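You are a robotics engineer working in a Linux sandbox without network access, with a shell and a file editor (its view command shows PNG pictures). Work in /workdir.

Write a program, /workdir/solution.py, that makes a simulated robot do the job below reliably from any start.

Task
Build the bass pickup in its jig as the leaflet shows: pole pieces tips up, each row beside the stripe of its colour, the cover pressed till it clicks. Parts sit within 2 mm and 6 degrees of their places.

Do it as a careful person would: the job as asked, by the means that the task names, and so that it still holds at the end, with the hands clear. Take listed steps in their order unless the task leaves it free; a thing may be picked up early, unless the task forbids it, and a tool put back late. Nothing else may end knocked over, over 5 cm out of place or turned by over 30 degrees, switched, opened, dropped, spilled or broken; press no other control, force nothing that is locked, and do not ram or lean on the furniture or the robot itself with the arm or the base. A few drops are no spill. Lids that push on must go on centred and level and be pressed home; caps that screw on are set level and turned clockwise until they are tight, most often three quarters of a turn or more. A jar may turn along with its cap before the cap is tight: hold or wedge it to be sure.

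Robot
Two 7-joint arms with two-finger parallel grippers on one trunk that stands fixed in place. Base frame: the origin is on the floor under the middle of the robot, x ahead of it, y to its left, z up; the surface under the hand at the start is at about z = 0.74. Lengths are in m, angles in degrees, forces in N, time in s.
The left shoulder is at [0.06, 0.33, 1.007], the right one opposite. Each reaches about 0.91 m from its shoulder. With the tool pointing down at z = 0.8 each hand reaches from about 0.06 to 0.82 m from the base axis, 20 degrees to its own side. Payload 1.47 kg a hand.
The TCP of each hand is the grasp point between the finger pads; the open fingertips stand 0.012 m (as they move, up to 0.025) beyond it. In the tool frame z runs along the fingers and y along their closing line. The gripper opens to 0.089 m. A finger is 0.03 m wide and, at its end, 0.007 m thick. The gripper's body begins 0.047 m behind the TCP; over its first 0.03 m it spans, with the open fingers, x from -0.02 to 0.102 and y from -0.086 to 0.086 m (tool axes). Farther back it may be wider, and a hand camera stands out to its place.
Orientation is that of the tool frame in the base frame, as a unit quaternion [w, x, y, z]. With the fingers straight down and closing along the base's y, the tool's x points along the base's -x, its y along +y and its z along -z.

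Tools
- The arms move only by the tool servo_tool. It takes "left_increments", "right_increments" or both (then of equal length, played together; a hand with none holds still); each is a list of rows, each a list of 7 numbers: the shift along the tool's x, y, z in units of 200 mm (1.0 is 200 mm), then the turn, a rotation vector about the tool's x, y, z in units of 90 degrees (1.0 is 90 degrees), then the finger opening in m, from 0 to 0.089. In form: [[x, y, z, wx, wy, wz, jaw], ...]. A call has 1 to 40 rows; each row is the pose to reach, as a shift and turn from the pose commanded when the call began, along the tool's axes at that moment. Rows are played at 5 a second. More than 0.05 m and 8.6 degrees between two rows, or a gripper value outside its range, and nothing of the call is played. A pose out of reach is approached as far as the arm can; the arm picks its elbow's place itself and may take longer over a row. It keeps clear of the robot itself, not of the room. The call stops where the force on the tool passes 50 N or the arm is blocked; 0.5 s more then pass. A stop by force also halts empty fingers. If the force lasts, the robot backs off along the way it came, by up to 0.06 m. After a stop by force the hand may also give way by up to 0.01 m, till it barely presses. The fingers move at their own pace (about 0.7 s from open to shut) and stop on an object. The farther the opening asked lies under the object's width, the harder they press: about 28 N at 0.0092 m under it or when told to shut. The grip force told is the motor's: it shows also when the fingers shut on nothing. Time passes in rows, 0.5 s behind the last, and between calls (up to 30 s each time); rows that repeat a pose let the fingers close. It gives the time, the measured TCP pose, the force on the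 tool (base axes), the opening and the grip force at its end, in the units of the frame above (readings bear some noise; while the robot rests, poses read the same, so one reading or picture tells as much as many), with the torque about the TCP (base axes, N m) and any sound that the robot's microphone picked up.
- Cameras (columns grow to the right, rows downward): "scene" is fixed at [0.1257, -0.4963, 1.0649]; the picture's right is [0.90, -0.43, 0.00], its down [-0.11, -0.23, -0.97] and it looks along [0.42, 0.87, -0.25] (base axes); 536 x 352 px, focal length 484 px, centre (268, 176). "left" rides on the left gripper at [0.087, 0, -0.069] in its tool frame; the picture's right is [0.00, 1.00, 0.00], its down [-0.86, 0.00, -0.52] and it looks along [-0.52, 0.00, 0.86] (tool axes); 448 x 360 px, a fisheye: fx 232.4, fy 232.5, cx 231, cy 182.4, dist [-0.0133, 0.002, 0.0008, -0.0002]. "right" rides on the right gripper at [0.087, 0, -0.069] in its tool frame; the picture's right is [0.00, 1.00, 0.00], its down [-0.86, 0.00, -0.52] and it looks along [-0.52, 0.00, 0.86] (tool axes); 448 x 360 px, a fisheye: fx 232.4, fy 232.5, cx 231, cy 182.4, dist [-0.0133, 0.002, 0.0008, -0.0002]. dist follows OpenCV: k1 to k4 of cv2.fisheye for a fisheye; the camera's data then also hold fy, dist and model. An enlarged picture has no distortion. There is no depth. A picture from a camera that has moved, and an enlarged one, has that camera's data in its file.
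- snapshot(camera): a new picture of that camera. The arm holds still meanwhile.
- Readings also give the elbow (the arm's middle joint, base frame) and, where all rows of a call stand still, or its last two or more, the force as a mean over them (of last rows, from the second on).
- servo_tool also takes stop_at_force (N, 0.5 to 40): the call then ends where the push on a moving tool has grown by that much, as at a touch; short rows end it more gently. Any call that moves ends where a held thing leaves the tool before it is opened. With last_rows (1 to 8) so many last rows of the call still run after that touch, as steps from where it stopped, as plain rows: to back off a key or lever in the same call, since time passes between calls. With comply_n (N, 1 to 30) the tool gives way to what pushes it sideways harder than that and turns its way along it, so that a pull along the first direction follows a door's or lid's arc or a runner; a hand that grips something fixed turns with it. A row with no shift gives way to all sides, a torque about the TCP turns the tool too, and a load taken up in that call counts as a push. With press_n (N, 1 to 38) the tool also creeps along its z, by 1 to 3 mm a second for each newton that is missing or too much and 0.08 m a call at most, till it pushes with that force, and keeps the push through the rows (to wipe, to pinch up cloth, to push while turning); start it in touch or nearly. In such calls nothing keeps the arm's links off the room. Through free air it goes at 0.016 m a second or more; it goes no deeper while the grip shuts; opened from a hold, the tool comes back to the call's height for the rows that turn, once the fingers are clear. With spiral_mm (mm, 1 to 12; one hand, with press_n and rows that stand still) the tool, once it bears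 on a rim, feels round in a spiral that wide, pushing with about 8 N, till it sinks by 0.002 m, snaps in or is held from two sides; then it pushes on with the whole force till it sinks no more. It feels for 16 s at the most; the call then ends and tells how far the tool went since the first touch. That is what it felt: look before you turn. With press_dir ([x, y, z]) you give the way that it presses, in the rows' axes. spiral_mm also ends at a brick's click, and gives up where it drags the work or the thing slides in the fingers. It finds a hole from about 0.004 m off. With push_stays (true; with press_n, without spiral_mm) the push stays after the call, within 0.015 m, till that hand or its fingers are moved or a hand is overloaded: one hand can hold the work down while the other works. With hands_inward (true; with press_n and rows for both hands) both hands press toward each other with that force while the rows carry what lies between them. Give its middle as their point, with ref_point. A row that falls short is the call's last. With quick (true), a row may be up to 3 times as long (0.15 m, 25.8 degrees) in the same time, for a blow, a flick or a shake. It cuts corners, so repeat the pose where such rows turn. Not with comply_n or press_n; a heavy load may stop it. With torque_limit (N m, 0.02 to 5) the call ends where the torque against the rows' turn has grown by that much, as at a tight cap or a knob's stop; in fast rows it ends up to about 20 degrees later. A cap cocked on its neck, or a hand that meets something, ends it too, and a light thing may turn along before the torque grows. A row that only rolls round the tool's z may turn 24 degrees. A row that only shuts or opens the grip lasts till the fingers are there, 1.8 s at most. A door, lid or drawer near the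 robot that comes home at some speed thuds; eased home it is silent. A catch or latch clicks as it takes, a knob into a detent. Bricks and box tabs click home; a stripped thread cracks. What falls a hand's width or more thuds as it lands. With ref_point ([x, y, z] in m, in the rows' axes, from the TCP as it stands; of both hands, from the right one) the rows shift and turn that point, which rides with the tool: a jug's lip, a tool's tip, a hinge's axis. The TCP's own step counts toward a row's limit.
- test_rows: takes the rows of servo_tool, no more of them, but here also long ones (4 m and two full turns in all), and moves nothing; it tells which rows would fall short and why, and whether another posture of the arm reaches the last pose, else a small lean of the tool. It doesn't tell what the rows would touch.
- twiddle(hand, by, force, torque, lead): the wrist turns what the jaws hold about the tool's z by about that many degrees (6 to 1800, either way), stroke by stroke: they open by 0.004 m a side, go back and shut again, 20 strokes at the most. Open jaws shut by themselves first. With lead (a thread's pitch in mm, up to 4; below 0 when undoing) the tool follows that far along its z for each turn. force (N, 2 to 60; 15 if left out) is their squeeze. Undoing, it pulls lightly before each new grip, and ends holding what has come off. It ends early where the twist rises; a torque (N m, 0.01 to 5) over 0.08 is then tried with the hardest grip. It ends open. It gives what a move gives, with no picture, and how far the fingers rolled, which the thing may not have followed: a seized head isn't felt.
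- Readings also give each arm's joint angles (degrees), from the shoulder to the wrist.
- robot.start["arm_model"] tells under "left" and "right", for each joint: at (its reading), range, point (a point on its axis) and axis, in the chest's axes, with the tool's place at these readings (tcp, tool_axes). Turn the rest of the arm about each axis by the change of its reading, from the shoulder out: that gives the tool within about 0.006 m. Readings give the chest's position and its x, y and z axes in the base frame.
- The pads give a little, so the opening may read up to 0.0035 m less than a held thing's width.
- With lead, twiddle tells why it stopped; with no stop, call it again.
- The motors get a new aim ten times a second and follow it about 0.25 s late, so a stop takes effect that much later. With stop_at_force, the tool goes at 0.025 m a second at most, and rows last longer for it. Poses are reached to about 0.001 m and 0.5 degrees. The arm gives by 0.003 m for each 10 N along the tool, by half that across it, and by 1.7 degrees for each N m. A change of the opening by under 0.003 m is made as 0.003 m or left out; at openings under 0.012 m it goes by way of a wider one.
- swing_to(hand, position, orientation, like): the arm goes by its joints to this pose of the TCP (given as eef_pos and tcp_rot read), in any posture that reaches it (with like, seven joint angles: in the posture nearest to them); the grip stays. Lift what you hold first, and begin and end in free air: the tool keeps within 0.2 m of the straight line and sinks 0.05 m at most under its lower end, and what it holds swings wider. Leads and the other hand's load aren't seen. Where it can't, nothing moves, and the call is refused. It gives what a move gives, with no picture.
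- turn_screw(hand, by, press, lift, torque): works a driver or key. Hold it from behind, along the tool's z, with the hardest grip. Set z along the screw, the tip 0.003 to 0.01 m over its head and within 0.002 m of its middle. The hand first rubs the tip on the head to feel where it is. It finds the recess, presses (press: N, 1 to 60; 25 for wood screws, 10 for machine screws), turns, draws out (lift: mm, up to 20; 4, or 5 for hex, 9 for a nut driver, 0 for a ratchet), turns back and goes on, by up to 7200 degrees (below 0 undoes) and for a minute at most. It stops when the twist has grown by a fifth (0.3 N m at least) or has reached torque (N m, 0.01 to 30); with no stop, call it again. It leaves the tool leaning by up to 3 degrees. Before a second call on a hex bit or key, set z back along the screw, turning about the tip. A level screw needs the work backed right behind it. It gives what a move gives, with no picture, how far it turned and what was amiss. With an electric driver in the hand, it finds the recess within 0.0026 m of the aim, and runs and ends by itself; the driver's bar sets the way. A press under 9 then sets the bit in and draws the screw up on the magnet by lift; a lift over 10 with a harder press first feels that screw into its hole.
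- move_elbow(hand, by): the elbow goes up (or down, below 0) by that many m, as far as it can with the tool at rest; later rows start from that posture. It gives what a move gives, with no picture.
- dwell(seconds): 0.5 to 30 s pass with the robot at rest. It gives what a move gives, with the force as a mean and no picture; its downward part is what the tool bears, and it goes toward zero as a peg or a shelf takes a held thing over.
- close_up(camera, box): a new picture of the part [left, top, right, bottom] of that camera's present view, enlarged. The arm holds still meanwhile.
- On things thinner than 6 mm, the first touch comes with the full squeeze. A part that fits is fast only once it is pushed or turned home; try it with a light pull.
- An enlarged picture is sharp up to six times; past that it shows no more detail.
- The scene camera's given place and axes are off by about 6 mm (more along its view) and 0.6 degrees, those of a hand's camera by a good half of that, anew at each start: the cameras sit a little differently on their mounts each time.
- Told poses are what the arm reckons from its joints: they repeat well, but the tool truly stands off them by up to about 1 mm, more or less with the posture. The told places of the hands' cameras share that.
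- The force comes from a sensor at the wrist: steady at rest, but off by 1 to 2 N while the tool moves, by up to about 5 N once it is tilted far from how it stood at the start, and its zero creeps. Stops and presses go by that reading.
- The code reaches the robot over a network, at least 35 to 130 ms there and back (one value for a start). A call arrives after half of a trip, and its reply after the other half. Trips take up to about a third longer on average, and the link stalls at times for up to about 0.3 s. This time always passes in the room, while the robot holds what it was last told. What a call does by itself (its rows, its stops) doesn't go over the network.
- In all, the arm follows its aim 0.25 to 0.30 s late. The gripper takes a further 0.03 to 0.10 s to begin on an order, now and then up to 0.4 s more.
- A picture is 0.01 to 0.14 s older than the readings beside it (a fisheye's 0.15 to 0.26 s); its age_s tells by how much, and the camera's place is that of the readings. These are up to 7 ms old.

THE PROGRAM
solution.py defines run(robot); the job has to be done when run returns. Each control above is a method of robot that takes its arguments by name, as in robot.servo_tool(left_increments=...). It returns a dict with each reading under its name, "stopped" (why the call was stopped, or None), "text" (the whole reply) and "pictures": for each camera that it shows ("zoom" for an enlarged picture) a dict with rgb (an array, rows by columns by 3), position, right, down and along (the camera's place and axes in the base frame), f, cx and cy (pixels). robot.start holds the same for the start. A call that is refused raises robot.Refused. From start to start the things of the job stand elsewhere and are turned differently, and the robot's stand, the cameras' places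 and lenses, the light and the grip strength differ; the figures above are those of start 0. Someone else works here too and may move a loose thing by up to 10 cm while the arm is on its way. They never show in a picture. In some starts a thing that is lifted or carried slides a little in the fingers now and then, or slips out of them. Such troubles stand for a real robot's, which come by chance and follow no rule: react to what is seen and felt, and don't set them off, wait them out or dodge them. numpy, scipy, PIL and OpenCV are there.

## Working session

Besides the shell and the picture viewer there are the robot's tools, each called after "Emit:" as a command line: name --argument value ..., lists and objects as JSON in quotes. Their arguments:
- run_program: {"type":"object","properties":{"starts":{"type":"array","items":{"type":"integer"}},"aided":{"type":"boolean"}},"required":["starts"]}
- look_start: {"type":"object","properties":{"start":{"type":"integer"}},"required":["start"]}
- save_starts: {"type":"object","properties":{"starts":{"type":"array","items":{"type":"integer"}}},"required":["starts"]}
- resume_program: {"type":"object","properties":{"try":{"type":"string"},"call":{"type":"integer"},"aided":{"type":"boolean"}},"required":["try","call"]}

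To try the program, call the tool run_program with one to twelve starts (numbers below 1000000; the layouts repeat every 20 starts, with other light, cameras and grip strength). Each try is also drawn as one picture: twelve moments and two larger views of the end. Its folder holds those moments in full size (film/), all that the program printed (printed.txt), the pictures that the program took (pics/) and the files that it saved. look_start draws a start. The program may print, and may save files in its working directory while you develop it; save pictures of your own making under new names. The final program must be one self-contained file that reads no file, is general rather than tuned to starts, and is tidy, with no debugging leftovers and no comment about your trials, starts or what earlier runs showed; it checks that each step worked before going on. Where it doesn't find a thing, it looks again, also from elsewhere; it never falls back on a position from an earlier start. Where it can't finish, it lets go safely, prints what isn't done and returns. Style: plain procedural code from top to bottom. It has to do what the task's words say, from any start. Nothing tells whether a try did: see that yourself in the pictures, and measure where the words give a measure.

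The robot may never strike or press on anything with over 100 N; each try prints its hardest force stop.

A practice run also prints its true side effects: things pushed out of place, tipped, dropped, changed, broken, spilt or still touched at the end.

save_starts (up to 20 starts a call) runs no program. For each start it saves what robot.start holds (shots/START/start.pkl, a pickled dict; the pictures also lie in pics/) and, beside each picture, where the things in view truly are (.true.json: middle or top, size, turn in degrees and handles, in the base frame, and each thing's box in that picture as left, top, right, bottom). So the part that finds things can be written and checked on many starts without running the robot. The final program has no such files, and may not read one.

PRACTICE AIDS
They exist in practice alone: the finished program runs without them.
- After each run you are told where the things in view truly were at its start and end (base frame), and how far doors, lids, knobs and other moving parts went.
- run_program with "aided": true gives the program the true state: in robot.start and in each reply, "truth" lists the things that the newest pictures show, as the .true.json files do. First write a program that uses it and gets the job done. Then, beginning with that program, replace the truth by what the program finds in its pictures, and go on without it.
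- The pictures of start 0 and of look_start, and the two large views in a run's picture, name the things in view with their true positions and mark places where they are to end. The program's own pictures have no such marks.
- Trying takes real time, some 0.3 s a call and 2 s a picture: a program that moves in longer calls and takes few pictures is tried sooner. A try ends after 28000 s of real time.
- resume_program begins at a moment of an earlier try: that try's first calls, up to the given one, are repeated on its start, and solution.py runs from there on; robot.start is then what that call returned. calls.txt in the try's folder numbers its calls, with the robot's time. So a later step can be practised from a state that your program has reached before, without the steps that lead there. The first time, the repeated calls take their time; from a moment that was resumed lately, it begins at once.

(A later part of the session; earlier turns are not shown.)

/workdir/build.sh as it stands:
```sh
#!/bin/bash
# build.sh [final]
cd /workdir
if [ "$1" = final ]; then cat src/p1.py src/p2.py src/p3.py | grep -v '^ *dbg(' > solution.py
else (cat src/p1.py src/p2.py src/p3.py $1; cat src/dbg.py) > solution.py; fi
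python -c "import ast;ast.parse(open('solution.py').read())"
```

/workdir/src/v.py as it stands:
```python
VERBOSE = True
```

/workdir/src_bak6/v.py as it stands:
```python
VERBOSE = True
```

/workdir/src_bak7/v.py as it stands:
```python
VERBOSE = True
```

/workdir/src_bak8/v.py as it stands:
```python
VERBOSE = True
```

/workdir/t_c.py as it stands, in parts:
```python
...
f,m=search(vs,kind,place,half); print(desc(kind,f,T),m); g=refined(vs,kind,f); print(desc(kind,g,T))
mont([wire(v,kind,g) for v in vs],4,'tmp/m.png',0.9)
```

Emit:
run_program --starts '[200,201,202,203,204,205,206,207,208,209]'

```text
start 200: the program ran to its end; ended at 446 s after 374 calls; force stops 0; side effects: none; picture: runs/047_start200/film.png
truly, at the start (base frame, m): brass base plate middle [0.514, 0.484, 0.757], turned -110.0 degrees; pickup coil middle [0.689, 0.319, 0.747], turned -158.0 degrees; pickup coil middle [0.441, 0.296, 0.747], turned 8.0 degrees; red-tipped pole piece middle [0.437, 0.248, 0.749], turned -13.0 degrees; blue-tipped pole piece middle [0.419, 0.119, 0.749], turned 104.0 degrees; blue-tipped pole piece middle [0.556, 0.087, 0.749], turned 44.0 degrees; red-tipped pole piece middle [0.608, -0.04, 0.749], turned 18.0 degrees; blue-tipped pole piece middle [0.491, 0.195, 0.749], turned 21.0 degrees; red-tipped pole piece middle [0.655, 0.172, 0.749], turned 6.0 degrees; red-tipped pole piece middle [0.431, 0.084, 0.749], turned -140.0 degrees; blue-tipped pole piece middle [0.469, 0.004, 0.749], turned -143.0 degrees; eight-hole pickup cover middle [0.667, 0.084, 0.748], turned 157.0 degrees; magnet block middle [0.498, 0.1, 0.745], turned -90.0 degrees; white power lead middle [0.466, -0.11, 0.742]; white power plug middle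 [0.577, -0.086, 0.745], turned 90.0 degrees; small cork block middle [0.514, 0.484, 0.746], turned -110.0 degrees
truly, at the end (base frame, m): brass base plate middle [0.579, 0.27, 0.765], turned -90.0 degrees; pickup coil middle [0.591, 0.27, 0.77], turned 90.0 degrees; pickup coil middle [0.567, 0.27, 0.77], turned -90.0 degrees; red-tipped pole piece middle [0.567, 0.299, 0.772], turned -11.0 degrees; blue-tipped pole piece middle [0.59, 0.28, 0.772], turned 123.0 degrees; blue-tipped pole piece middle [0.591, 0.242, 0.772], turned 43.0 degrees; red-tipped pole piece middle [0.567, 0.242, 0.772], turned 6.0 degrees; blue-tipped pole piece middle [0.59, 0.261, 0.772], turned 19.0 degrees; red-tipped pole piece middle [0.567, 0.28, 0.772], turned 12.0 degrees; red-tipped pole piece middle [0.567, 0.261, 0.772], turned -107.0 degrees; blue-tipped pole piece middle [0.591, 0.299, 0.772], turned -113.0 degrees; eight-hole pickup cover middle [0.579, 0.27, 0.771], turned 90.0 degrees; magnet block middle [0.498, 0.1, 0.745], turned -90.0 degrees; small cork block middle [0.514, 0.484, 0.746], turned -110.0 degrees; yellow patch lead middle [0.456, -0.22, 0.743]; white power plug middle [0.577, -0.305, 0.745], turned 90.0 degrees

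start 201: the program ran to its end; ended at 581 s after 437 calls; force stops 0; side effects: none; picture: runs/047_start201/film.png
truly, at the start (base frame, m): brass base plate middle [0.538, 0.349, 0.757], turned -117.0 degrees; pickup coil middle [0.682, 0.183, 0.747], turned -57.0 degrees; pickup coil middle [0.423, 0.189, 0.747], turned -155.0 degrees; red-tipped pole piece middle [0.446, 0.121, 0.749], turned 42.0 degrees; blue-tipped pole piece middle [0.59, 0.024, 0.749], turned 47.0 degrees; blue-tipped pole piece middle [0.452, -0.036, 0.745], turned -92.0 degrees; red-tipped pole piece middle [0.567, -0.016, 0.749], turned 21.0 degrees; blue-tipped pole piece middle [0.603, 0.084, 0.749], turned -84.0 degrees; red-tipped pole piece middle [0.525, 0.027, 0.754], turned -90.0 degrees; red-tipped pole piece middle [0.63, 0.043, 0.749], turned 103.0 degrees; blue-tipped pole piece middle [0.529, -0.099, 0.749], turned 168.0 degrees; eight-hole pickup cover middle [0.656, -0.041, 0.748], turned -72.0 degrees; magnet block middle [0.507, 0.012, 0.745], turned -90.0 degrees; white power lead middle [0.466, -0.21, 0.742]; white power plug middle [0.577, -0.186, 0.745], turned 90.0 degrees; white power plug middle [0.577, -0.234, 0.745], turned 90.0 degrees
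truly, at the end (base frame, m): brass base plate middle [0.579, 0.17, 0.765], turned -90.0 degrees; pickup coil middle [0.567, 0.171, 0.77], turned -90.0 degrees; pickup coil middle [0.59, 0.171, 0.77], turned -89.0 degrees; red-tipped pole piece middle [0.567, 0.18, 0.772], turned 57.0 degrees; blue-tipped pole piece middle [0.591, 0.18, 0.772], turned 58.0 degrees; blue-tipped pole piece middle [0.591, 0.161, 0.772], turned 88.0 degrees; red-tipped pole piece middle [0.567, 0.161, 0.772], turned 35.0 degrees; blue-tipped pole piece middle [0.591, 0.142, 0.772], turned -78.0 degrees; red-tipped pole piece middle [0.567, 0.142, 0.772], turned -57.0 degrees; red-tipped pole piece middle [0.567, 0.199, 0.772], turned 124.0 degrees; blue-tipped pole piece middle [0.591, 0.199, 0.772], turned -168.0 degrees; eight-hole pickup cover middle [0.579, 0.17, 0.771], turned -90.0 degrees; small cork block middle [0.538, 0.349, 0.746], turned -117.0 degrees; yellow patch lead middle [0.456, -0.32, 0.743]; magnet block middle [0.507, 0.012, 0.745], turned -90.0 degrees; white power lead middle [0.466, -0.21, 0.742]

start 202: the program ran to its end; ended at 533 s after 440 calls; force stops 0; side effects: none; picture: runs/047_start202/film.png
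truly, at the start (base frame, m): brass base plate middle [0.582, 0.338, 0.757], turned -69.0 degrees; pickup coil middle [0.443, 0.299, 0.747], turned -20.0 degrees; pickup coil middle [0.345, 0.311, 0.747], turned -108.0 degrees; red-tipped pole piece middle [0.398, 0.136, 0.749], turned 124.0 degrees; blue-tipped pole piece middle [0.358, 0.182, 0.749], turned 115.0 degrees; blue-tipped pole piece middle [0.447, 0.106, 0.749], turned 30.0 degrees; red-tipped pole piece middle [0.43, -0.045, 0.754], turned -90.0 degrees; blue-tipped pole piece middle [0.418, 0.18, 0.749], turned -156.0 degrees; red-tipped pole piece middle [0.62, 0.135, 0.749], turned 1.0 degrees; red-tipped pole piece middle [0.555, 0.003, 0.749], turned -121.0 degrees; blue-tipped pole piece middle [0.563, -0.083, 0.749], turned 64.0 degrees; eight-hole pickup cover middle [0.62, 0.019, 0.748], turned -89.0 degrees; white power plug middle [0.527, -0.186, 0.745], turned 90.0 degrees; white power lead middle [0.416, -0.21, 0.742]; magnet block middle [0.448, 0.0, 0.745], turned -90.0 degrees; white power plug middle [0.527, -0.234, 0.745], turned 90.0 degrees
truly, at the end (base frame, m): brass base plate middle [0.529, 0.17, 0.765], turned -90.0 degrees; pickup coil middle [0.54, 0.17, 0.77], turned -90.0 degrees; pickup coil middle [0.517, 0.17, 0.77], turned -90.0 degrees; red-tipped pole piece middle [0.517, 0.199, 0.772], turned 144.0 degrees; blue-tipped pole piece middle [0.541, 0.179, 0.772], turned 125.0 degrees; blue-tipped pole piece middle [0.541, 0.141, 0.772], turned 45.0 degrees; red-tipped pole piece middle [0.517, 0.18, 0.772], turned -57.0 degrees; blue-tipped pole piece middle [0.541, 0.16, 0.772], turned -146.0 degrees; red-tipped pole piece middle [0.517, 0.161, 0.772], turned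 12.0 degrees; red-tipped pole piece middle [0.517, 0.142, 0.772], turned -124.0 degrees; blue-tipped pole piece middle [0.541, 0.199, 0.772], turned 98.0 degrees; eight-hole pickup cover middle [0.529, 0.17, 0.771], turned -90.0 degrees; small cork block middle [0.582, 0.338, 0.746], turned -69.0 degrees; yellow patch lead middle [0.407, -0.32, 0.743]; yellow patch plug middle [0.517, -0.344, 0.747], turned 90.0 degrees; yellow patch plug middle [0.517, -0.296, 0.747], turned 90.0 degrees

start 203: the program ran to its end; ended at 450 s after 382 calls; force stops 0; side effects: none; picture: runs/047_start203/film.png
truly, at the start (base frame, m): brass base plate middle [0.619, 0.348, 0.757], turned -119.0 degrees; pickup coil middle [0.415, 0.409, 0.747], turned -119.0 degrees; pickup coil middle [0.452, 0.158, 0.747], turned 20.0 degrees; red-tipped pole piece middle [0.446, 0.104, 0.749], turned -7.0 degrees; blue-tipped pole piece middle [0.48, 0.015, 0.754], turned -90.0 degrees; blue-tipped pole piece middle [0.579, -0.097, 0.749], turned 152.0 degrees; red-tipped pole piece middle [0.417, 0.021, 0.749], turned 1.0 degrees; blue-tipped pole piece middle [0.516, 0.045, 0.754], turned -90.0 degrees; red-tipped pole piece middle [0.406, 0.057, 0.749], turned -48.0 degrees; red-tipped pole piece middle [0.567, -0.045, 0.749], turned -27.0 degrees; blue-tipped pole piece middle [0.43, -0.131, 0.749], turned -167.0 degrees; eight-hole pickup cover middle [0.648, -0.007, 0.748], turned -60.0 degrees; white power lead middle [0.466, -0.21, 0.742]; magnet block middle [0.498, 0.0, 0.745], turned -90.0 degrees; white power plug middle [0.577, -0.186, 0.745], turned 90.0 degrees; yellow patch lead middle [0.456, -0.32, 0.743]
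truly, at the end (base frame, m): brass base plate middle [0.579, 0.171, 0.765], turned -90.0 degrees; pickup coil middle [0.567, 0.171, 0.77], turned -90.0 degrees; pickup coil middle [0.591, 0.171, 0.77], turned 91.0 degrees; red-tipped pole piece middle [0.567, 0.142, 0.772], turned 13.0 degrees; blue-tipped pole piece middle [0.59, 0.18, 0.772], turned -56.0 degrees; blue-tipped pole piece middle [0.59, 0.199, 0.772], turned -175.0 degrees; red-tipped pole piece middle [0.567, 0.199, 0.772], turned 34.0 degrees; blue-tipped pole piece middle [0.591, 0.142, 0.772], turned -79.0 degrees; red-tipped pole piece middle [0.568, 0.18, 0.772], turned -11.0 degrees; red-tipped pole piece middle [0.568, 0.161, 0.772], turned 12.0 degrees; blue-tipped pole piece middle [0.591, 0.161, 0.772], turned -123.0 degrees; eight-hole pickup cover middle [0.579, 0.171, 0.771], turned -90.0 degrees; yellow patch lead middle [0.456, -0.32, 0.743]; magnet block middle [0.498, 0.0, 0.745], turned -90.0 degrees; white power lead middle [0.466, -0.21, 0.742]; yellow patch plug middle [0.567, -0.344, 0.747], turned 90.0 degrees

start 204: the program ran to its end; ended at 466 s after 397 calls; force stops 0; side effects: none; picture: runs/047_start204/film.png
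truly, at the start (base frame, m): brass base plate middle [0.553, 0.216, 0.757], turned -117.0 degrees; pickup coil middle [0.264, 0.293, 0.747], turned -145.0 degrees; pickup coil middle [0.349, 0.411, 0.747], turned 6.0 degrees; red-tipped pole piece middle [0.487, 0.08, 0.749], turned -119.0 degrees; blue-tipped pole piece middle [0.334, 0.187, 0.749], turned 135.0 degrees; blue-tipped pole piece middle [0.475, -0.044, 0.749], turned 62.0 degrees; red-tipped pole piece middle [0.429, -0.071, 0.749], turned 69.0 degrees; blue-tipped pole piece middle [0.327, 0.221, 0.749], turned 152.0 degrees; red-tipped pole piece middle [0.448, 0.045, 0.749], turned -94.0 degrees; red-tipped pole piece middle [0.258, 0.057, 0.749], turned 42.0 degrees; blue-tipped pole piece middle [0.415, -0.014, 0.749], turned 67.0 degrees; eight-hole pickup cover middle [0.553, 0.076, 0.748], turned -118.0 degrees; white power plug middle [0.427, -0.186, 0.745], turned 90.0 degrees; white power plug middle [0.427, -0.234, 0.745], turned 90.0 degrees; magnet block middle [0.348, 0.0, 0.745], turned -90.0 degrees; white power lead middle [0.316, -0.21, 0.742]
truly, at the end (base frame, m): brass base plate middle [0.428, 0.17, 0.765], turned -90.0 degrees; pickup coil middle [0.44, 0.17, 0.77], turned -90.0 degrees; pickup coil middle [0.417, 0.17, 0.77], turned -91.0 degrees; red-tipped pole piece middle [0.417, 0.142, 0.772], turned -132.0 degrees; blue-tipped pole piece middle [0.441, 0.179, 0.772], turned 147.0 degrees; blue-tipped pole piece middle [0.441, 0.198, 0.772], turned 106.0 degrees; red-tipped pole piece middle [0.417, 0.161, 0.772], turned 101.0 degrees; blue-tipped pole piece middle [0.44, 0.16, 0.772], turned 167.0 degrees; red-tipped pole piece middle [0.417, 0.18, 0.772],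 turned -57.0 degrees; red-tipped pole piece middle [0.417, 0.199, 0.772], turned 84.0 degrees; blue-tipped pole piece middle [0.441, 0.141, 0.772], turned 100.0 degrees; eight-hole pickup cover middle [0.428, 0.17, 0.771], turned -90.0 degrees; small cork block middle [0.552, 0.216, 0.746], turned -117.0 degrees; yellow patch plug middle [0.417, -0.344, 0.747], turned 90.0 degrees; yellow patch plug middle [0.417, -0.296, 0.747], turned 90.0 degrees; yellow patch lead middle [0.307, -0.32, 0.743]

start 205: the program ran to its end; ended at 635 s after 470 calls; force stops 0; side effects: none; picture: runs/047_start205/film.png
truly, at the start (base frame, m): brass base plate middle [0.664, 0.368, 0.757], turned -86.0 degrees; pickup coil middle [0.486, 0.421, 0.747], turned 136.0 degrees; pickup coil middle [0.478, 0.217, 0.747], turned -8.0 degrees; blue-tipped pole piece middle [0.437, 0.141, 0.749], turned 31.0 degrees; blue-tipped pole piece middle [0.45, -0.027, 0.749], turned -161.0 degrees; red-tipped pole piece middle [0.604, -0.121, 0.749], turned 18.0 degrees; red-tipped pole piece middle [0.54, 0.109, 0.749], turned 85.0 degrees; red-tipped pole piece middle [0.632, -0.035, 0.749], turned 166.0 degrees; blue-tipped pole piece middle [0.589, -0.156, 0.749], turned -161.0 degrees; eight-hole pickup cover middle [0.698, -0.036, 0.748], turned 80.0 degrees; white power lead middle [0.516, -0.21, 0.742]; yellow patch lead middle [0.507, -0.32, 0.743]; magnet block middle [0.548, 0.0, 0.745], turned -90.0 degrees; white power plug middle [0.627, -0.186, 0.745], turned 90.0 degrees; white power plug middle [0.627, -0.234, 0.745], turned 90.0 degrees; yellow patch plug middle [0.617, -0.296, 0.747], turned 90.0 degrees
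truly, at the end (base frame, m): brass base plate middle [0.629, 0.171, 0.765], turned -90.0 degrees; pickup coil middle [0.641, 0.171, 0.77], turned 90.0 degrees; pickup coil middle [0.617, 0.171, 0.77], turned -90.0 degrees; red-tipped pole piece middle [0.618, 0.18, 0.772], turned 101.0 degrees; blue-tipped pole piece middle [0.64, 0.199, 0.772], turned 47.0 degrees; blue-tipped pole piece middle [0.641, 0.18, 0.772], turned -124.0 degrees; red-tipped pole piece middle [0.617, 0.143, 0.772], turned 55.0 degrees; blue-tipped pole piece middle [0.641, 0.162, 0.772], turned -112.0 degrees; red-tipped pole piece middle [0.617, 0.2, 0.772], turned 101.0 degrees; red-tipped pole piece middle [0.618, 0.161, 0.772], turned -178.0 degrees; blue-tipped pole piece middle [0.641, 0.142, 0.772], turned -14.0 degrees; eight-hole pickup cover middle [0.629, 0.171, 0.771], turned 90.0 degrees; small cork block middle [0.664, 0.368, 0.746], turned -86.0 degrees; yellow patch lead middle [0.507, -0.32, 0.743]; magnet block middle [0.548, 0.0, 0.745], turned -90.0 degrees; white power lead middle [0.516, -0.21, 0.742]

start 206: the program ran to its end; ended at 473 s after 374 calls; force stops 0; side effects: none; picture: runs/047_start206/film.png
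truly, at the start (base frame, m): brass base plate middle [0.658, 0.403, 0.757], turned -82.0 degrees; pickup coil middle [0.408, 0.296, 0.747], turned 174.0 degrees; pickup coil middle [0.57, 0.394, 0.747], turned 105.0 degrees; red-tipped pole piece middle [0.476, 0.184, 0.749], turned 97.0 degrees; blue-tipped pole piece middle [0.525, 0.121, 0.749], turned -152.0 degrees; red-tipped pole piece middle [0.643, -0.024, 0.749], turned 135.0 degrees; blue-tipped pole piece middle [0.495, 0.248, 0.749], turned 30.0 degrees; red-tipped pole piece middle [0.512, 0.218, 0.749], turned 9.0 degrees; blue-tipped pole piece middle [0.414, 0.161, 0.749], turned 84.0 degrees; eight-hole pickup cover middle [0.651, 0.075, 0.748], turned -76.0 degrees; white power plug middle [0.577, -0.136, 0.745], turned 90.0 degrees; white power lead middle [0.466, -0.16, 0.742]; white power plug middle [0.577, -0.184, 0.745], turned 90.0 degrees; magnet block middle [0.49, 0.046, 0.745], turned -89.0 degrees; yellow patch plug middle [0.567, -0.246, 0.747], turned 90.0 degrees; yellow patch lead middle [0.456, -0.27, 0.743]
truly, at the end (base frame, m): brass base plate middle [0.578, 0.22, 0.765], turned -90.0 degrees; pickup coil middle [0.59, 0.22, 0.77], turned 90.0 degrees; pickup coil middle [0.567, 0.221, 0.77], turned 90.0 degrees; red-tipped pole piece middle [0.567, 0.249, 0.772], turned 111.0 degrees; blue-tipped pole piece middle [0.59, 0.192, 0.772], turned -140.0 degrees; blue-tipped pole piece middle [0.59, 0.211, 0.772], turned 139.0 degrees; red-tipped pole piece middle [0.567, 0.23, 0.772], turned 146.0 degrees; blue-tipped pole piece middle [0.59, 0.23, 0.772], turned 32.0 degrees; red-tipped pole piece middle [0.566, 0.192, 0.772], turned -102.0 degrees; red-tipped pole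 piece middle [0.567, 0.211, 0.772], turned -57.0 degrees; blue-tipped pole piece middle [0.591, 0.249, 0.772], turned 100.0 degrees; eight-hole pickup cover middle [0.578, 0.22, 0.771], turned -90.0 degrees; magnet block middle [0.49, 0.046, 0.745], turned -90.0 degrees; yellow patch lead middle [0.456, -0.27, 0.743]; small cork block middle [0.658, 0.403, 0.746], turned -82.0 degrees; yellow patch plug middle [0.567, -0.294, 0.747], turned 90.0 degrees

start 207: the program ran to its end; ended at 554 s after 451 calls; force stops 0; side effects: none; picture: runs/047_start207/film.png
truly, at the start (base frame, m): brass base plate middle [0.504, 0.373, 0.757], turned -69.0 degrees; pickup coil middle [0.385, 0.179, 0.747], turned -39.0 degrees; pickup coil middle [0.641, 0.067, 0.747], turned -98.0 degrees; red-tipped pole piece middle [0.408, 0.088, 0.749], turned -54.0 degrees; blue-tipped pole piece middle [0.363, 0.009, 0.749], turned -133.0 degrees; blue-tipped pole piece middle [0.383, -0.036, 0.749], turned 37.0 degrees; red-tipped pole piece middle [0.435, -0.125, 0.749], turned 110.0 degrees; blue-tipped pole piece middle [0.613, 0.176, 0.749], turned -101.0 degrees; red-tipped pole piece middle [0.517, 0.015, 0.749], turned -130.0 degrees; red-tipped pole piece middle [0.599, -0.098, 0.749], turned -138.0 degrees; blue-tipped pole piece middle [0.634, -0.111, 0.749], turned -132.0 degrees; eight-hole pickup cover middle [0.569, 0.012, 0.748], turned -86.0 degrees; small cork block middle [0.504, 0.373, 0.746], turned -69.0 degrees; magnet block middle [0.448, 0.0, 0.745], turned -90.0 degrees; white power plug middle [0.527, -0.186, 0.745], turned 90.0 degrees; white power lead middle [0.416, -0.21, 0.742]
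truly, at the end (base frame, m): brass base plate middle [0.529, 0.17, 0.765], turned -90.0 degrees; pickup coil middle [0.54, 0.17, 0.77], turned -90.0 degrees; pickup coil middle [0.517, 0.17, 0.77], turned -90.0 degrees; red-tipped pole piece middle [0.518, 0.161, 0.772], turned -26.0 degrees; blue-tipped pole piece middle [0.541, 0.161, 0.772], turned -102.0 degrees; blue-tipped pole piece middle [0.54, 0.18, 0.772], turned -34.0 degrees; red-tipped pole piece middle [0.518, 0.18, 0.772], turned 146.0 degrees; blue-tipped pole piece middle [0.54, 0.199, 0.772], turned -100.0 degrees; red-tipped pole piece middle [0.517, 0.142, 0.772], turned -56.0 degrees; red-tipped pole piece middle [0.518, 0.199, 0.772], turned -102.0 degrees; blue-tipped pole piece middle [0.541, 0.142, 0.772], turned -123.0 degrees; eight-hole pickup cover middle [0.529, 0.17, 0.771], turned -90.0 degrees; small cork block middle [0.504, 0.373, 0.746], turned -69.0 degrees; yellow patch lead middle [0.406, -0.32, 0.743]; yellow patch plug middle [0.517, -0.344, 0.747], turned 90.0 degrees; yellow patch plug middle [0.517, -0.296, 0.747], turned 90.0 degrees

start 208: the program ran to its end; ended at 556 s after 466 calls; force stops 0; side effects: none; picture: runs/047_start208/film.png
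truly, at the start (base frame, m): brass base plate middle [0.605, 0.388, 0.757], turned -99.0 degrees; pickup coil middle [0.526, 0.382, 0.747], turned -89.0 degrees; pickup coil middle [0.444, 0.231, 0.747], turned 129.0 degrees; red-tipped pole piece middle [0.406, 0.111, 0.754], turned -81.0 degrees; blue-tipped pole piece middle [0.411, 0.081, 0.754], turned -81.0 degrees; blue-tipped pole piece middle [0.54, 0.034, 0.749], turned -7.0 degrees; red-tipped pole piece middle [0.475, -0.089, 0.749], turned -85.0 degrees; red-tipped pole piece middle [0.562, 0.007, 0.749], turned 140.0 degrees; red-tipped pole piece middle [0.61, -0.048, 0.749], turned 174.0 degrees; blue-tipped pole piece middle [0.559, -0.026, 0.749], turned 71.0 degrees; eight-hole pickup cover middle [0.664, -0.006, 0.748], turned 79.0 degrees; magnet block middle [0.431, 0.069, 0.745], turned -81.0 degrees; white power lead middle [0.466, -0.21, 0.742]; white power plug middle [0.577, -0.186, 0.745], turned 90.0 degrees; white power plug middle [0.577, -0.234, 0.745], turned 90.0 degrees; yellow patch plug middle [0.567, -0.296, 0.747], turned 90.0 degrees
truly, at the end (base frame, m): brass base plate middle [0.579, 0.171, 0.765], turned -90.0 degrees; pickup coil middle [0.567, 0.171, 0.77], turned -90.0 degrees; pickup coil middle [0.591, 0.171, 0.77], turned 90.0 degrees; red-tipped pole piece middle [0.568, 0.18, 0.772], turned -61.0 degrees; blue-tipped pole piece middle [0.591, 0.162, 0.772], turned -53.0 degrees; blue-tipped pole piece middle [0.591, 0.142, 0.772], turned 10.0 degrees; red-tipped pole piece middle [0.567, 0.2, 0.772], turned -56.0 degrees; blue-tipped pole piece middle [0.591, 0.18, 0.772], turned -78.0 degrees; red-tipped pole piece middle [0.568, 0.161, 0.772], turned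 153.0 degrees; red-tipped pole piece middle [0.567, 0.142, 0.772], turned -109.0 degrees; blue-tipped pole piece middle [0.59, 0.199, 0.772], turned 101.0 degrees; eight-hole pickup cover middle [0.579, 0.171, 0.771], turned 90.0 degrees; magnet block middle [0.431, 0.069, 0.745], turned -81.0 degrees; small cork block middle [0.605, 0.388, 0.746], turned -99.0 degrees; yellow patch lead middle [0.457, -0.32, 0.743]; white power lead middle [0.466, -0.21, 0.742]

start 209: the program ran to its end; ended at 479 s after 393 calls; force stops 0; side effects: none; picture: runs/047_start209/film.png
truly, at the start (base frame, m): brass base plate middle [0.59, 0.365, 0.757], turned -72.0 degrees; pickup coil middle [0.446, 0.436, 0.747], turned 132.0 degrees; pickup coil middle [0.347, 0.211, 0.747], turned -81.0 degrees; red-tipped pole piece middle [0.401, 0.281, 0.749], turned -21.0 degrees; blue-tipped pole piece middle [0.561, 0.06, 0.749], turned 122.0 degrees; blue-tipped pole piece middle [0.597, 0.114, 0.749], turned -95.0 degrees; red-tipped pole piece middle [0.43, -0.045, 0.754], turned -90.0 degrees; blue-tipped pole piece middle [0.348, 0.105, 0.749], turned 7.0 degrees; red-tipped pole piece middle [0.398, 0.16, 0.749], turned 23.0 degrees; red-tipped pole piece middle [0.37, 0.133, 0.749], turned -122.0 degrees; blue-tipped pole piece middle [0.467, -0.115, 0.749], turned -77.0 degrees; eight-hole pickup cover middle [0.588, -0.019, 0.748], turned -121.0 degrees; magnet block middle [0.448, 0.0, 0.745], turned -90.0 degrees; pickup leaflet middle [0.768, 0.069, 0.873], turned -89.0 degrees; white power plug middle [0.527, -0.186, 0.745], turned 90.0 degrees; white power plug middle [0.527, -0.234, 0.745], turned 90.0 degrees
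truly, at the end (base frame, m): brass base plate middle [0.528, 0.17, 0.765], turned -90.0 degrees; pickup coil middle [0.539, 0.17, 0.77], turned 90.0 degrees; pickup coil middle [0.516, 0.17, 0.77], turned -90.0 degrees; red-tipped pole piece middle [0.516, 0.179, 0.772], turned -17.0 degrees; blue-tipped pole piece middle [0.54, 0.18, 0.772], turned 147.0 degrees; blue-tipped pole piece middle [0.54, 0.142, 0.772], turned -18.0 degrees; red-tipped pole piece middle [0.516, 0.16, 0.772], turned -60.0 degrees; blue-tipped pole piece middle [0.539, 0.199, 0.772], turned 34.0 degrees; red-tipped pole piece middle [0.516, 0.198, 0.772], turned 34.0 degrees; red-tipped pole piece middle [0.516, 0.141, 0.772], turned -103.0 degrees; blue-tipped pole piece middle [0.54, 0.161, 0.772], turned -34.0 degrees; eight-hole pickup cover middle [0.528, 0.17, 0.771], turned -90.0 degrees; small cork block middle [0.59, 0.365, 0.746], turned -72.0 degrees; yellow patch lead middle [0.406, -0.32, 0.743]; yellow patch plug middle [0.517, -0.344, 0.747], turned 90.0 degrees; yellow patch plug middle [0.517, -0.296, 0.747], turned 90.0 degrees
```

```bash
cd /workdir && wc -c runs/047_*/printed.txt | tail -12; ls runs/047_start201 runs/047_start201/film; ls runs/047_start201/pics | head -5; ls runs/047_start201/pics/*.json | head -1 | xargs cat | head -c 900; echo; for d in runs/047_*; do echo $d $(ls $d/pics/*.png | wc -l) $(awk '{print $4}' $d/calls.txt | sort | uniq -c | tr '\n' ' '); done
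```

```text
0 runs/047_start200/printed.txt
0 runs/047_start201/printed.txt
0 runs/047_start202/printed.txt
0 runs/047_start203/printed.txt
0 runs/047_start204/printed.txt
0 runs/047_start205/printed.txt
0 runs/047_start206/printed.txt
0 runs/047_start207/printed.txt
0 runs/047_start208/printed.txt
0 runs/047_start209/printed.txt
0 total
runs/047_start201:
calls.txt
film
film.png
pics
printed.txt
solution.py

runs/047_start201/film:
00_0s.png
01_26s.png
02_62s.png
03_84s.png
04_106s.png
05_147s.png
06_184s.png
07_254s.png
08_316s.png
09_394s.png
10_544s.png
11_581s.png
000_left.json
000_left.png
000_right.json
000_right.png
000_scene.json
{"position": [0.32, 0.3453, 1.1333], "right": [-0.0014, 1.0, -0.0019], "down": [0.8537, 0.0022, 0.5209], "along": [0.5209, -0.0009, -0.8537], "f": 232.4, "cx": 231.0, "cy": 182.4, "fy": 232.5, "dist": [-0.0133, 0.002, 0.0008, -0.0002], "model": "fisheye", "age_s": 0.24}
runs/047_start200 66 63 close_up 59 dwell 165 servo_tool 87 swing_to
runs/047_start201 77 74 close_up 70 dwell 188 servo_tool 105 swing_to
runs/047_start202 82 79 close_up 75 dwell 175 servo_tool 111 swing_to
runs/047_start203 68 65 close_up 59 dwell 171 servo_tool 87 swing_to
runs/047_start204 69 66 close_up 61 dwell 179 servo_tool 91 swing_to
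runs/047_start205 79 76 close_up 72 dwell 206 servo_tool 116 swing_to
runs/047_start206 66 63 close_up 59 dwell 165 servo_tool 87 swing_to
runs/047_start207 79 76 close_up 72 dwell 194 servo_tool 109 swing_to
runs/047_start208 84 81 close_up 70 dwell 209 servo_tool 106 swing_to
runs/047_start209 68 65 close_up 61 dwell 175 servo_tool 92 swing_to
```

View /workdir/runs/047_start201/film.png

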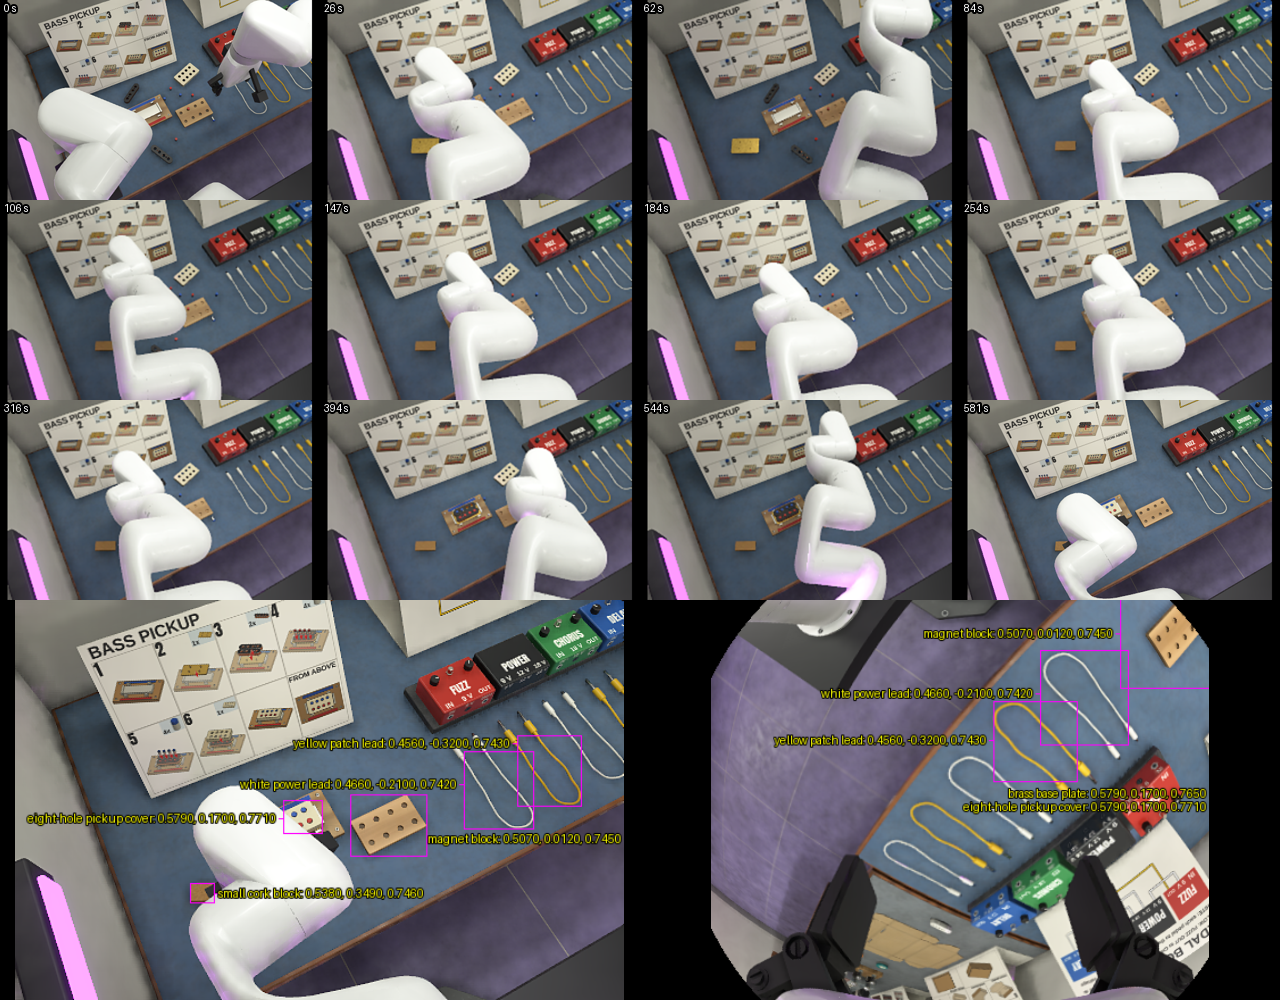

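```bash
cd /workdir && cat > t_last.py <<'E'
import sys,glob,cv2,numpy as np
ims=[]
for d in sorted(glob.glob(f'runs/{sys.argv[1]}_*')):
    p=sorted(glob.glob(d+'/pics/*zoom*.png'))[-1]; im=cv2.imread(p); im=cv2.resize(im,(300,int(300*im.shape[0]/im.shape[1])))
    c=np.zeros((260,300,3),np.uint8); c[:min(260,len(im))]=im[:260]; cv2.putText(c,d[-3:],(4,18),0,0.6,(0,255,255),2); ims.append(c)
while len(ims)%5: ims.append(ims[0]*0)
cv2.imwrite('tmp/m.png',np.vstack([np.hstack(ims[i:i+5]) for i in range(0,len(ims),5)]))
E
ls runs/047_start201/pics | sed -n 7,10p; python t_last.py 047
```

```text
005_zoom.json
005_zoom.png
009_zoom.json
009_zoom.png
```

View /workdir/tmp/m.png

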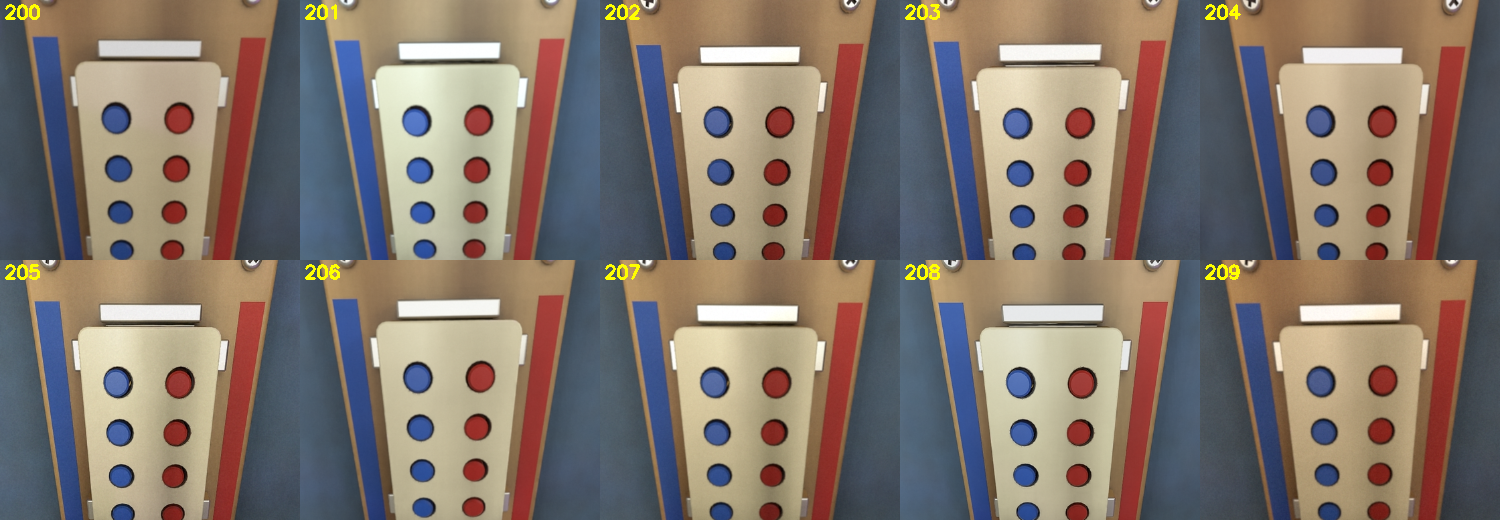

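```bash
cd /workdir && cat > t_seq.py <<'E'
import sys,glob,cv2,numpy as np,os
for run in sys.argv[1:]:
    ims=[]
    for p in sorted(glob.glob(f'runs/{run}/pics/*zoom*.png'))[15:]:
        im=cv2.imread(p); s=130/max(im.shape[:2]); im=cv2.resize(im,None,fx=s,fy=s,interpolation=cv2.INTER_AREA)
        c=np.zeros((132,132,3),np.uint8); c[:im.shape[0],:im.shape[1]]=im; cv2.putText(c,os.path.basename(p)[:3],(2,12),0,0.42,(0,255,255),1); ims.append(c)
    while len(ims)%12: ims.append(ims[0]*0)
    cv2.imwrite(f'tmp/seq_{run[-3:]}.png',np.vstack([np.hstack(ims[i:i+12]) for i in range(0,len(ims),12)]))
E
python t_seq.py 047_start{201,202,203,204,205,207,208,209}
```

```text
(no output)
```

View /workdir/tmp/seq_202.png

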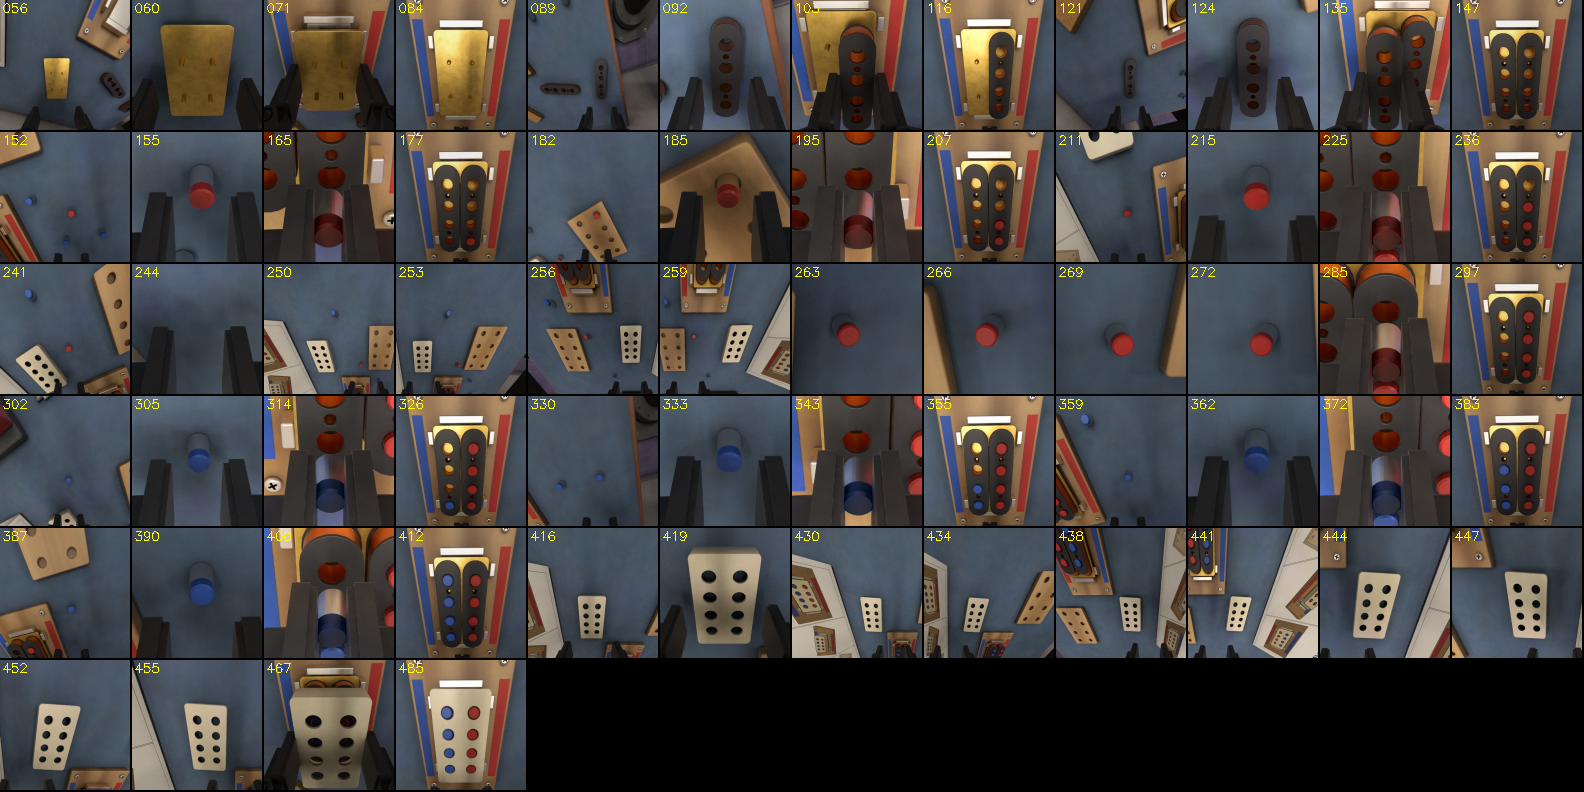

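View /workdir/tmp/seq_205.png

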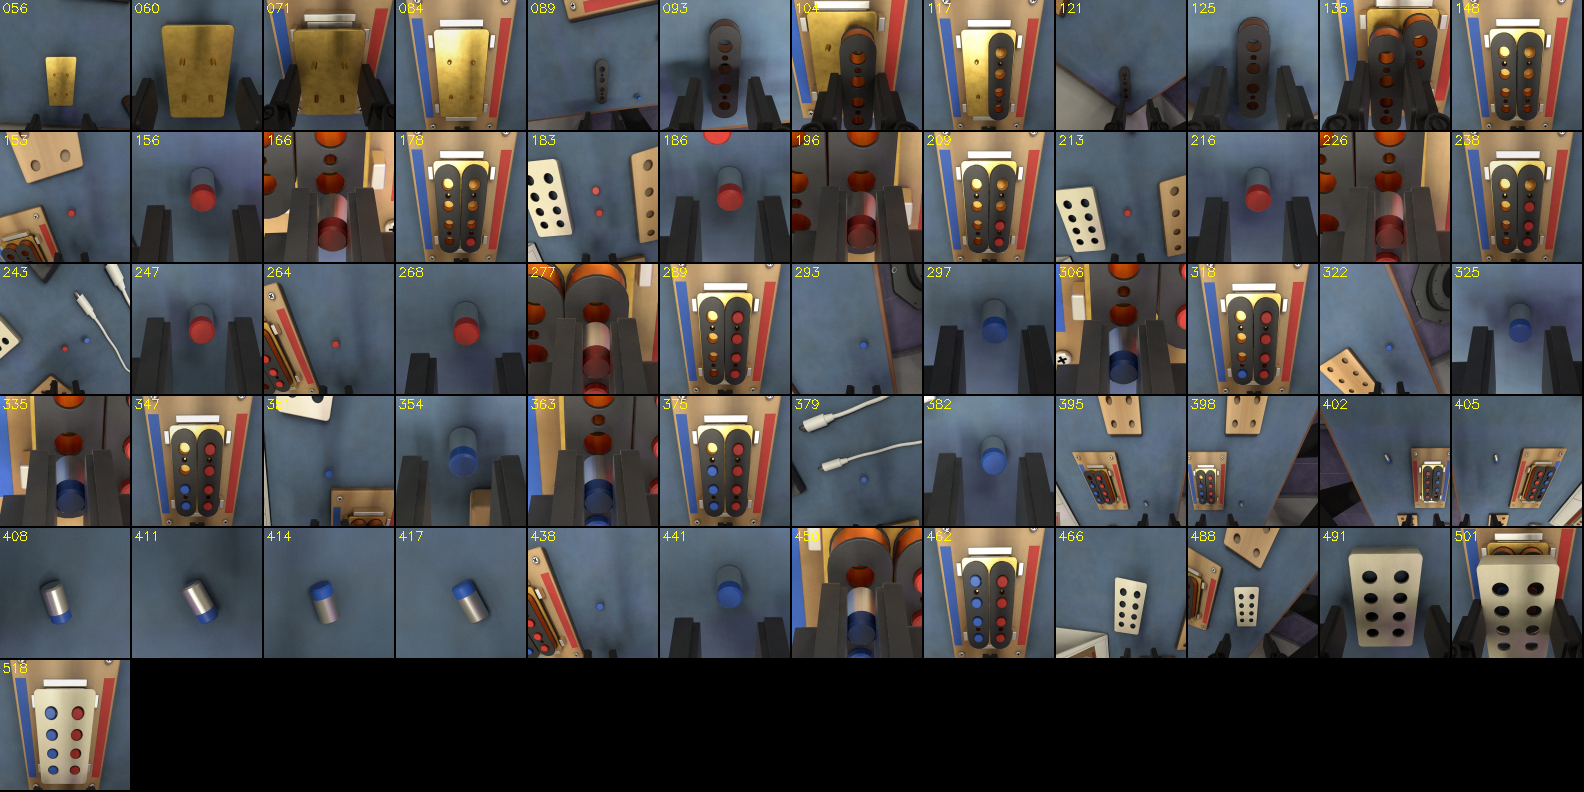

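View /workdir/tmp/seq_207.png

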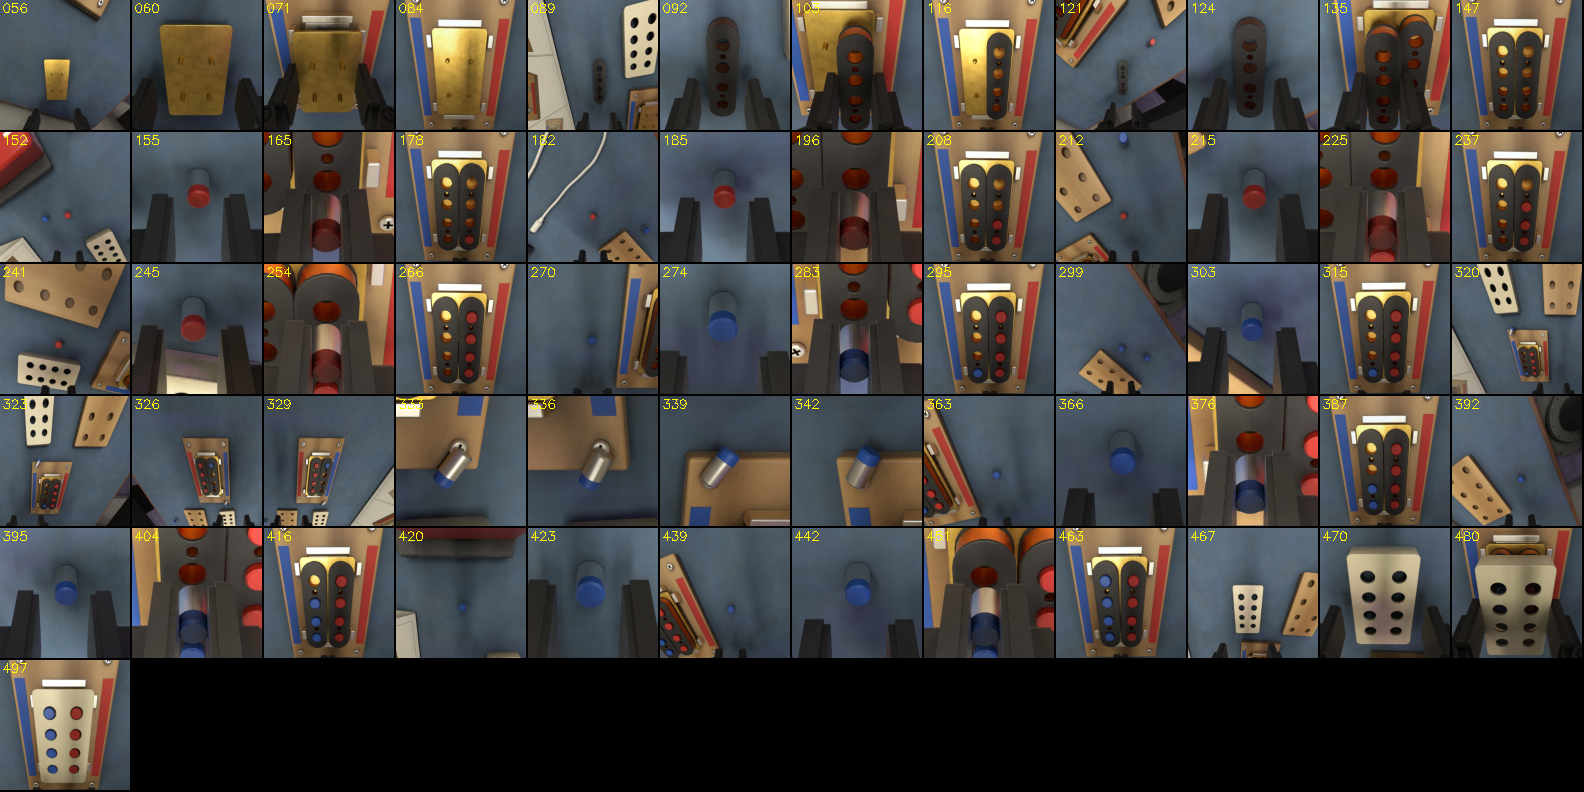

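View /workdir/tmp/seq_208.png

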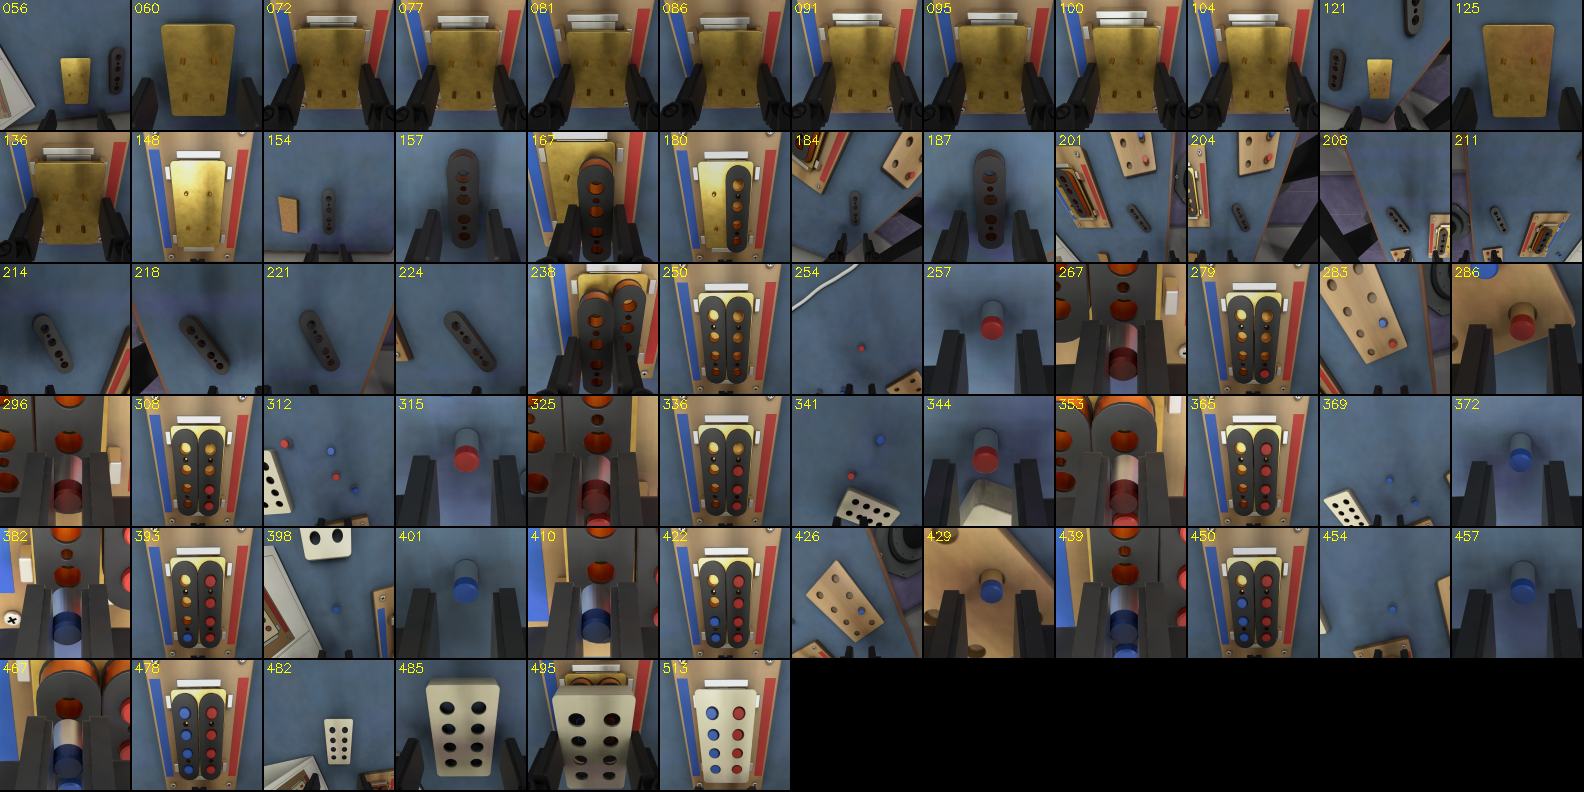

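```bash
cd /workdir && cp solution.py final_v1.py && ./build.sh src/v.py
```

```text
(no output)
```

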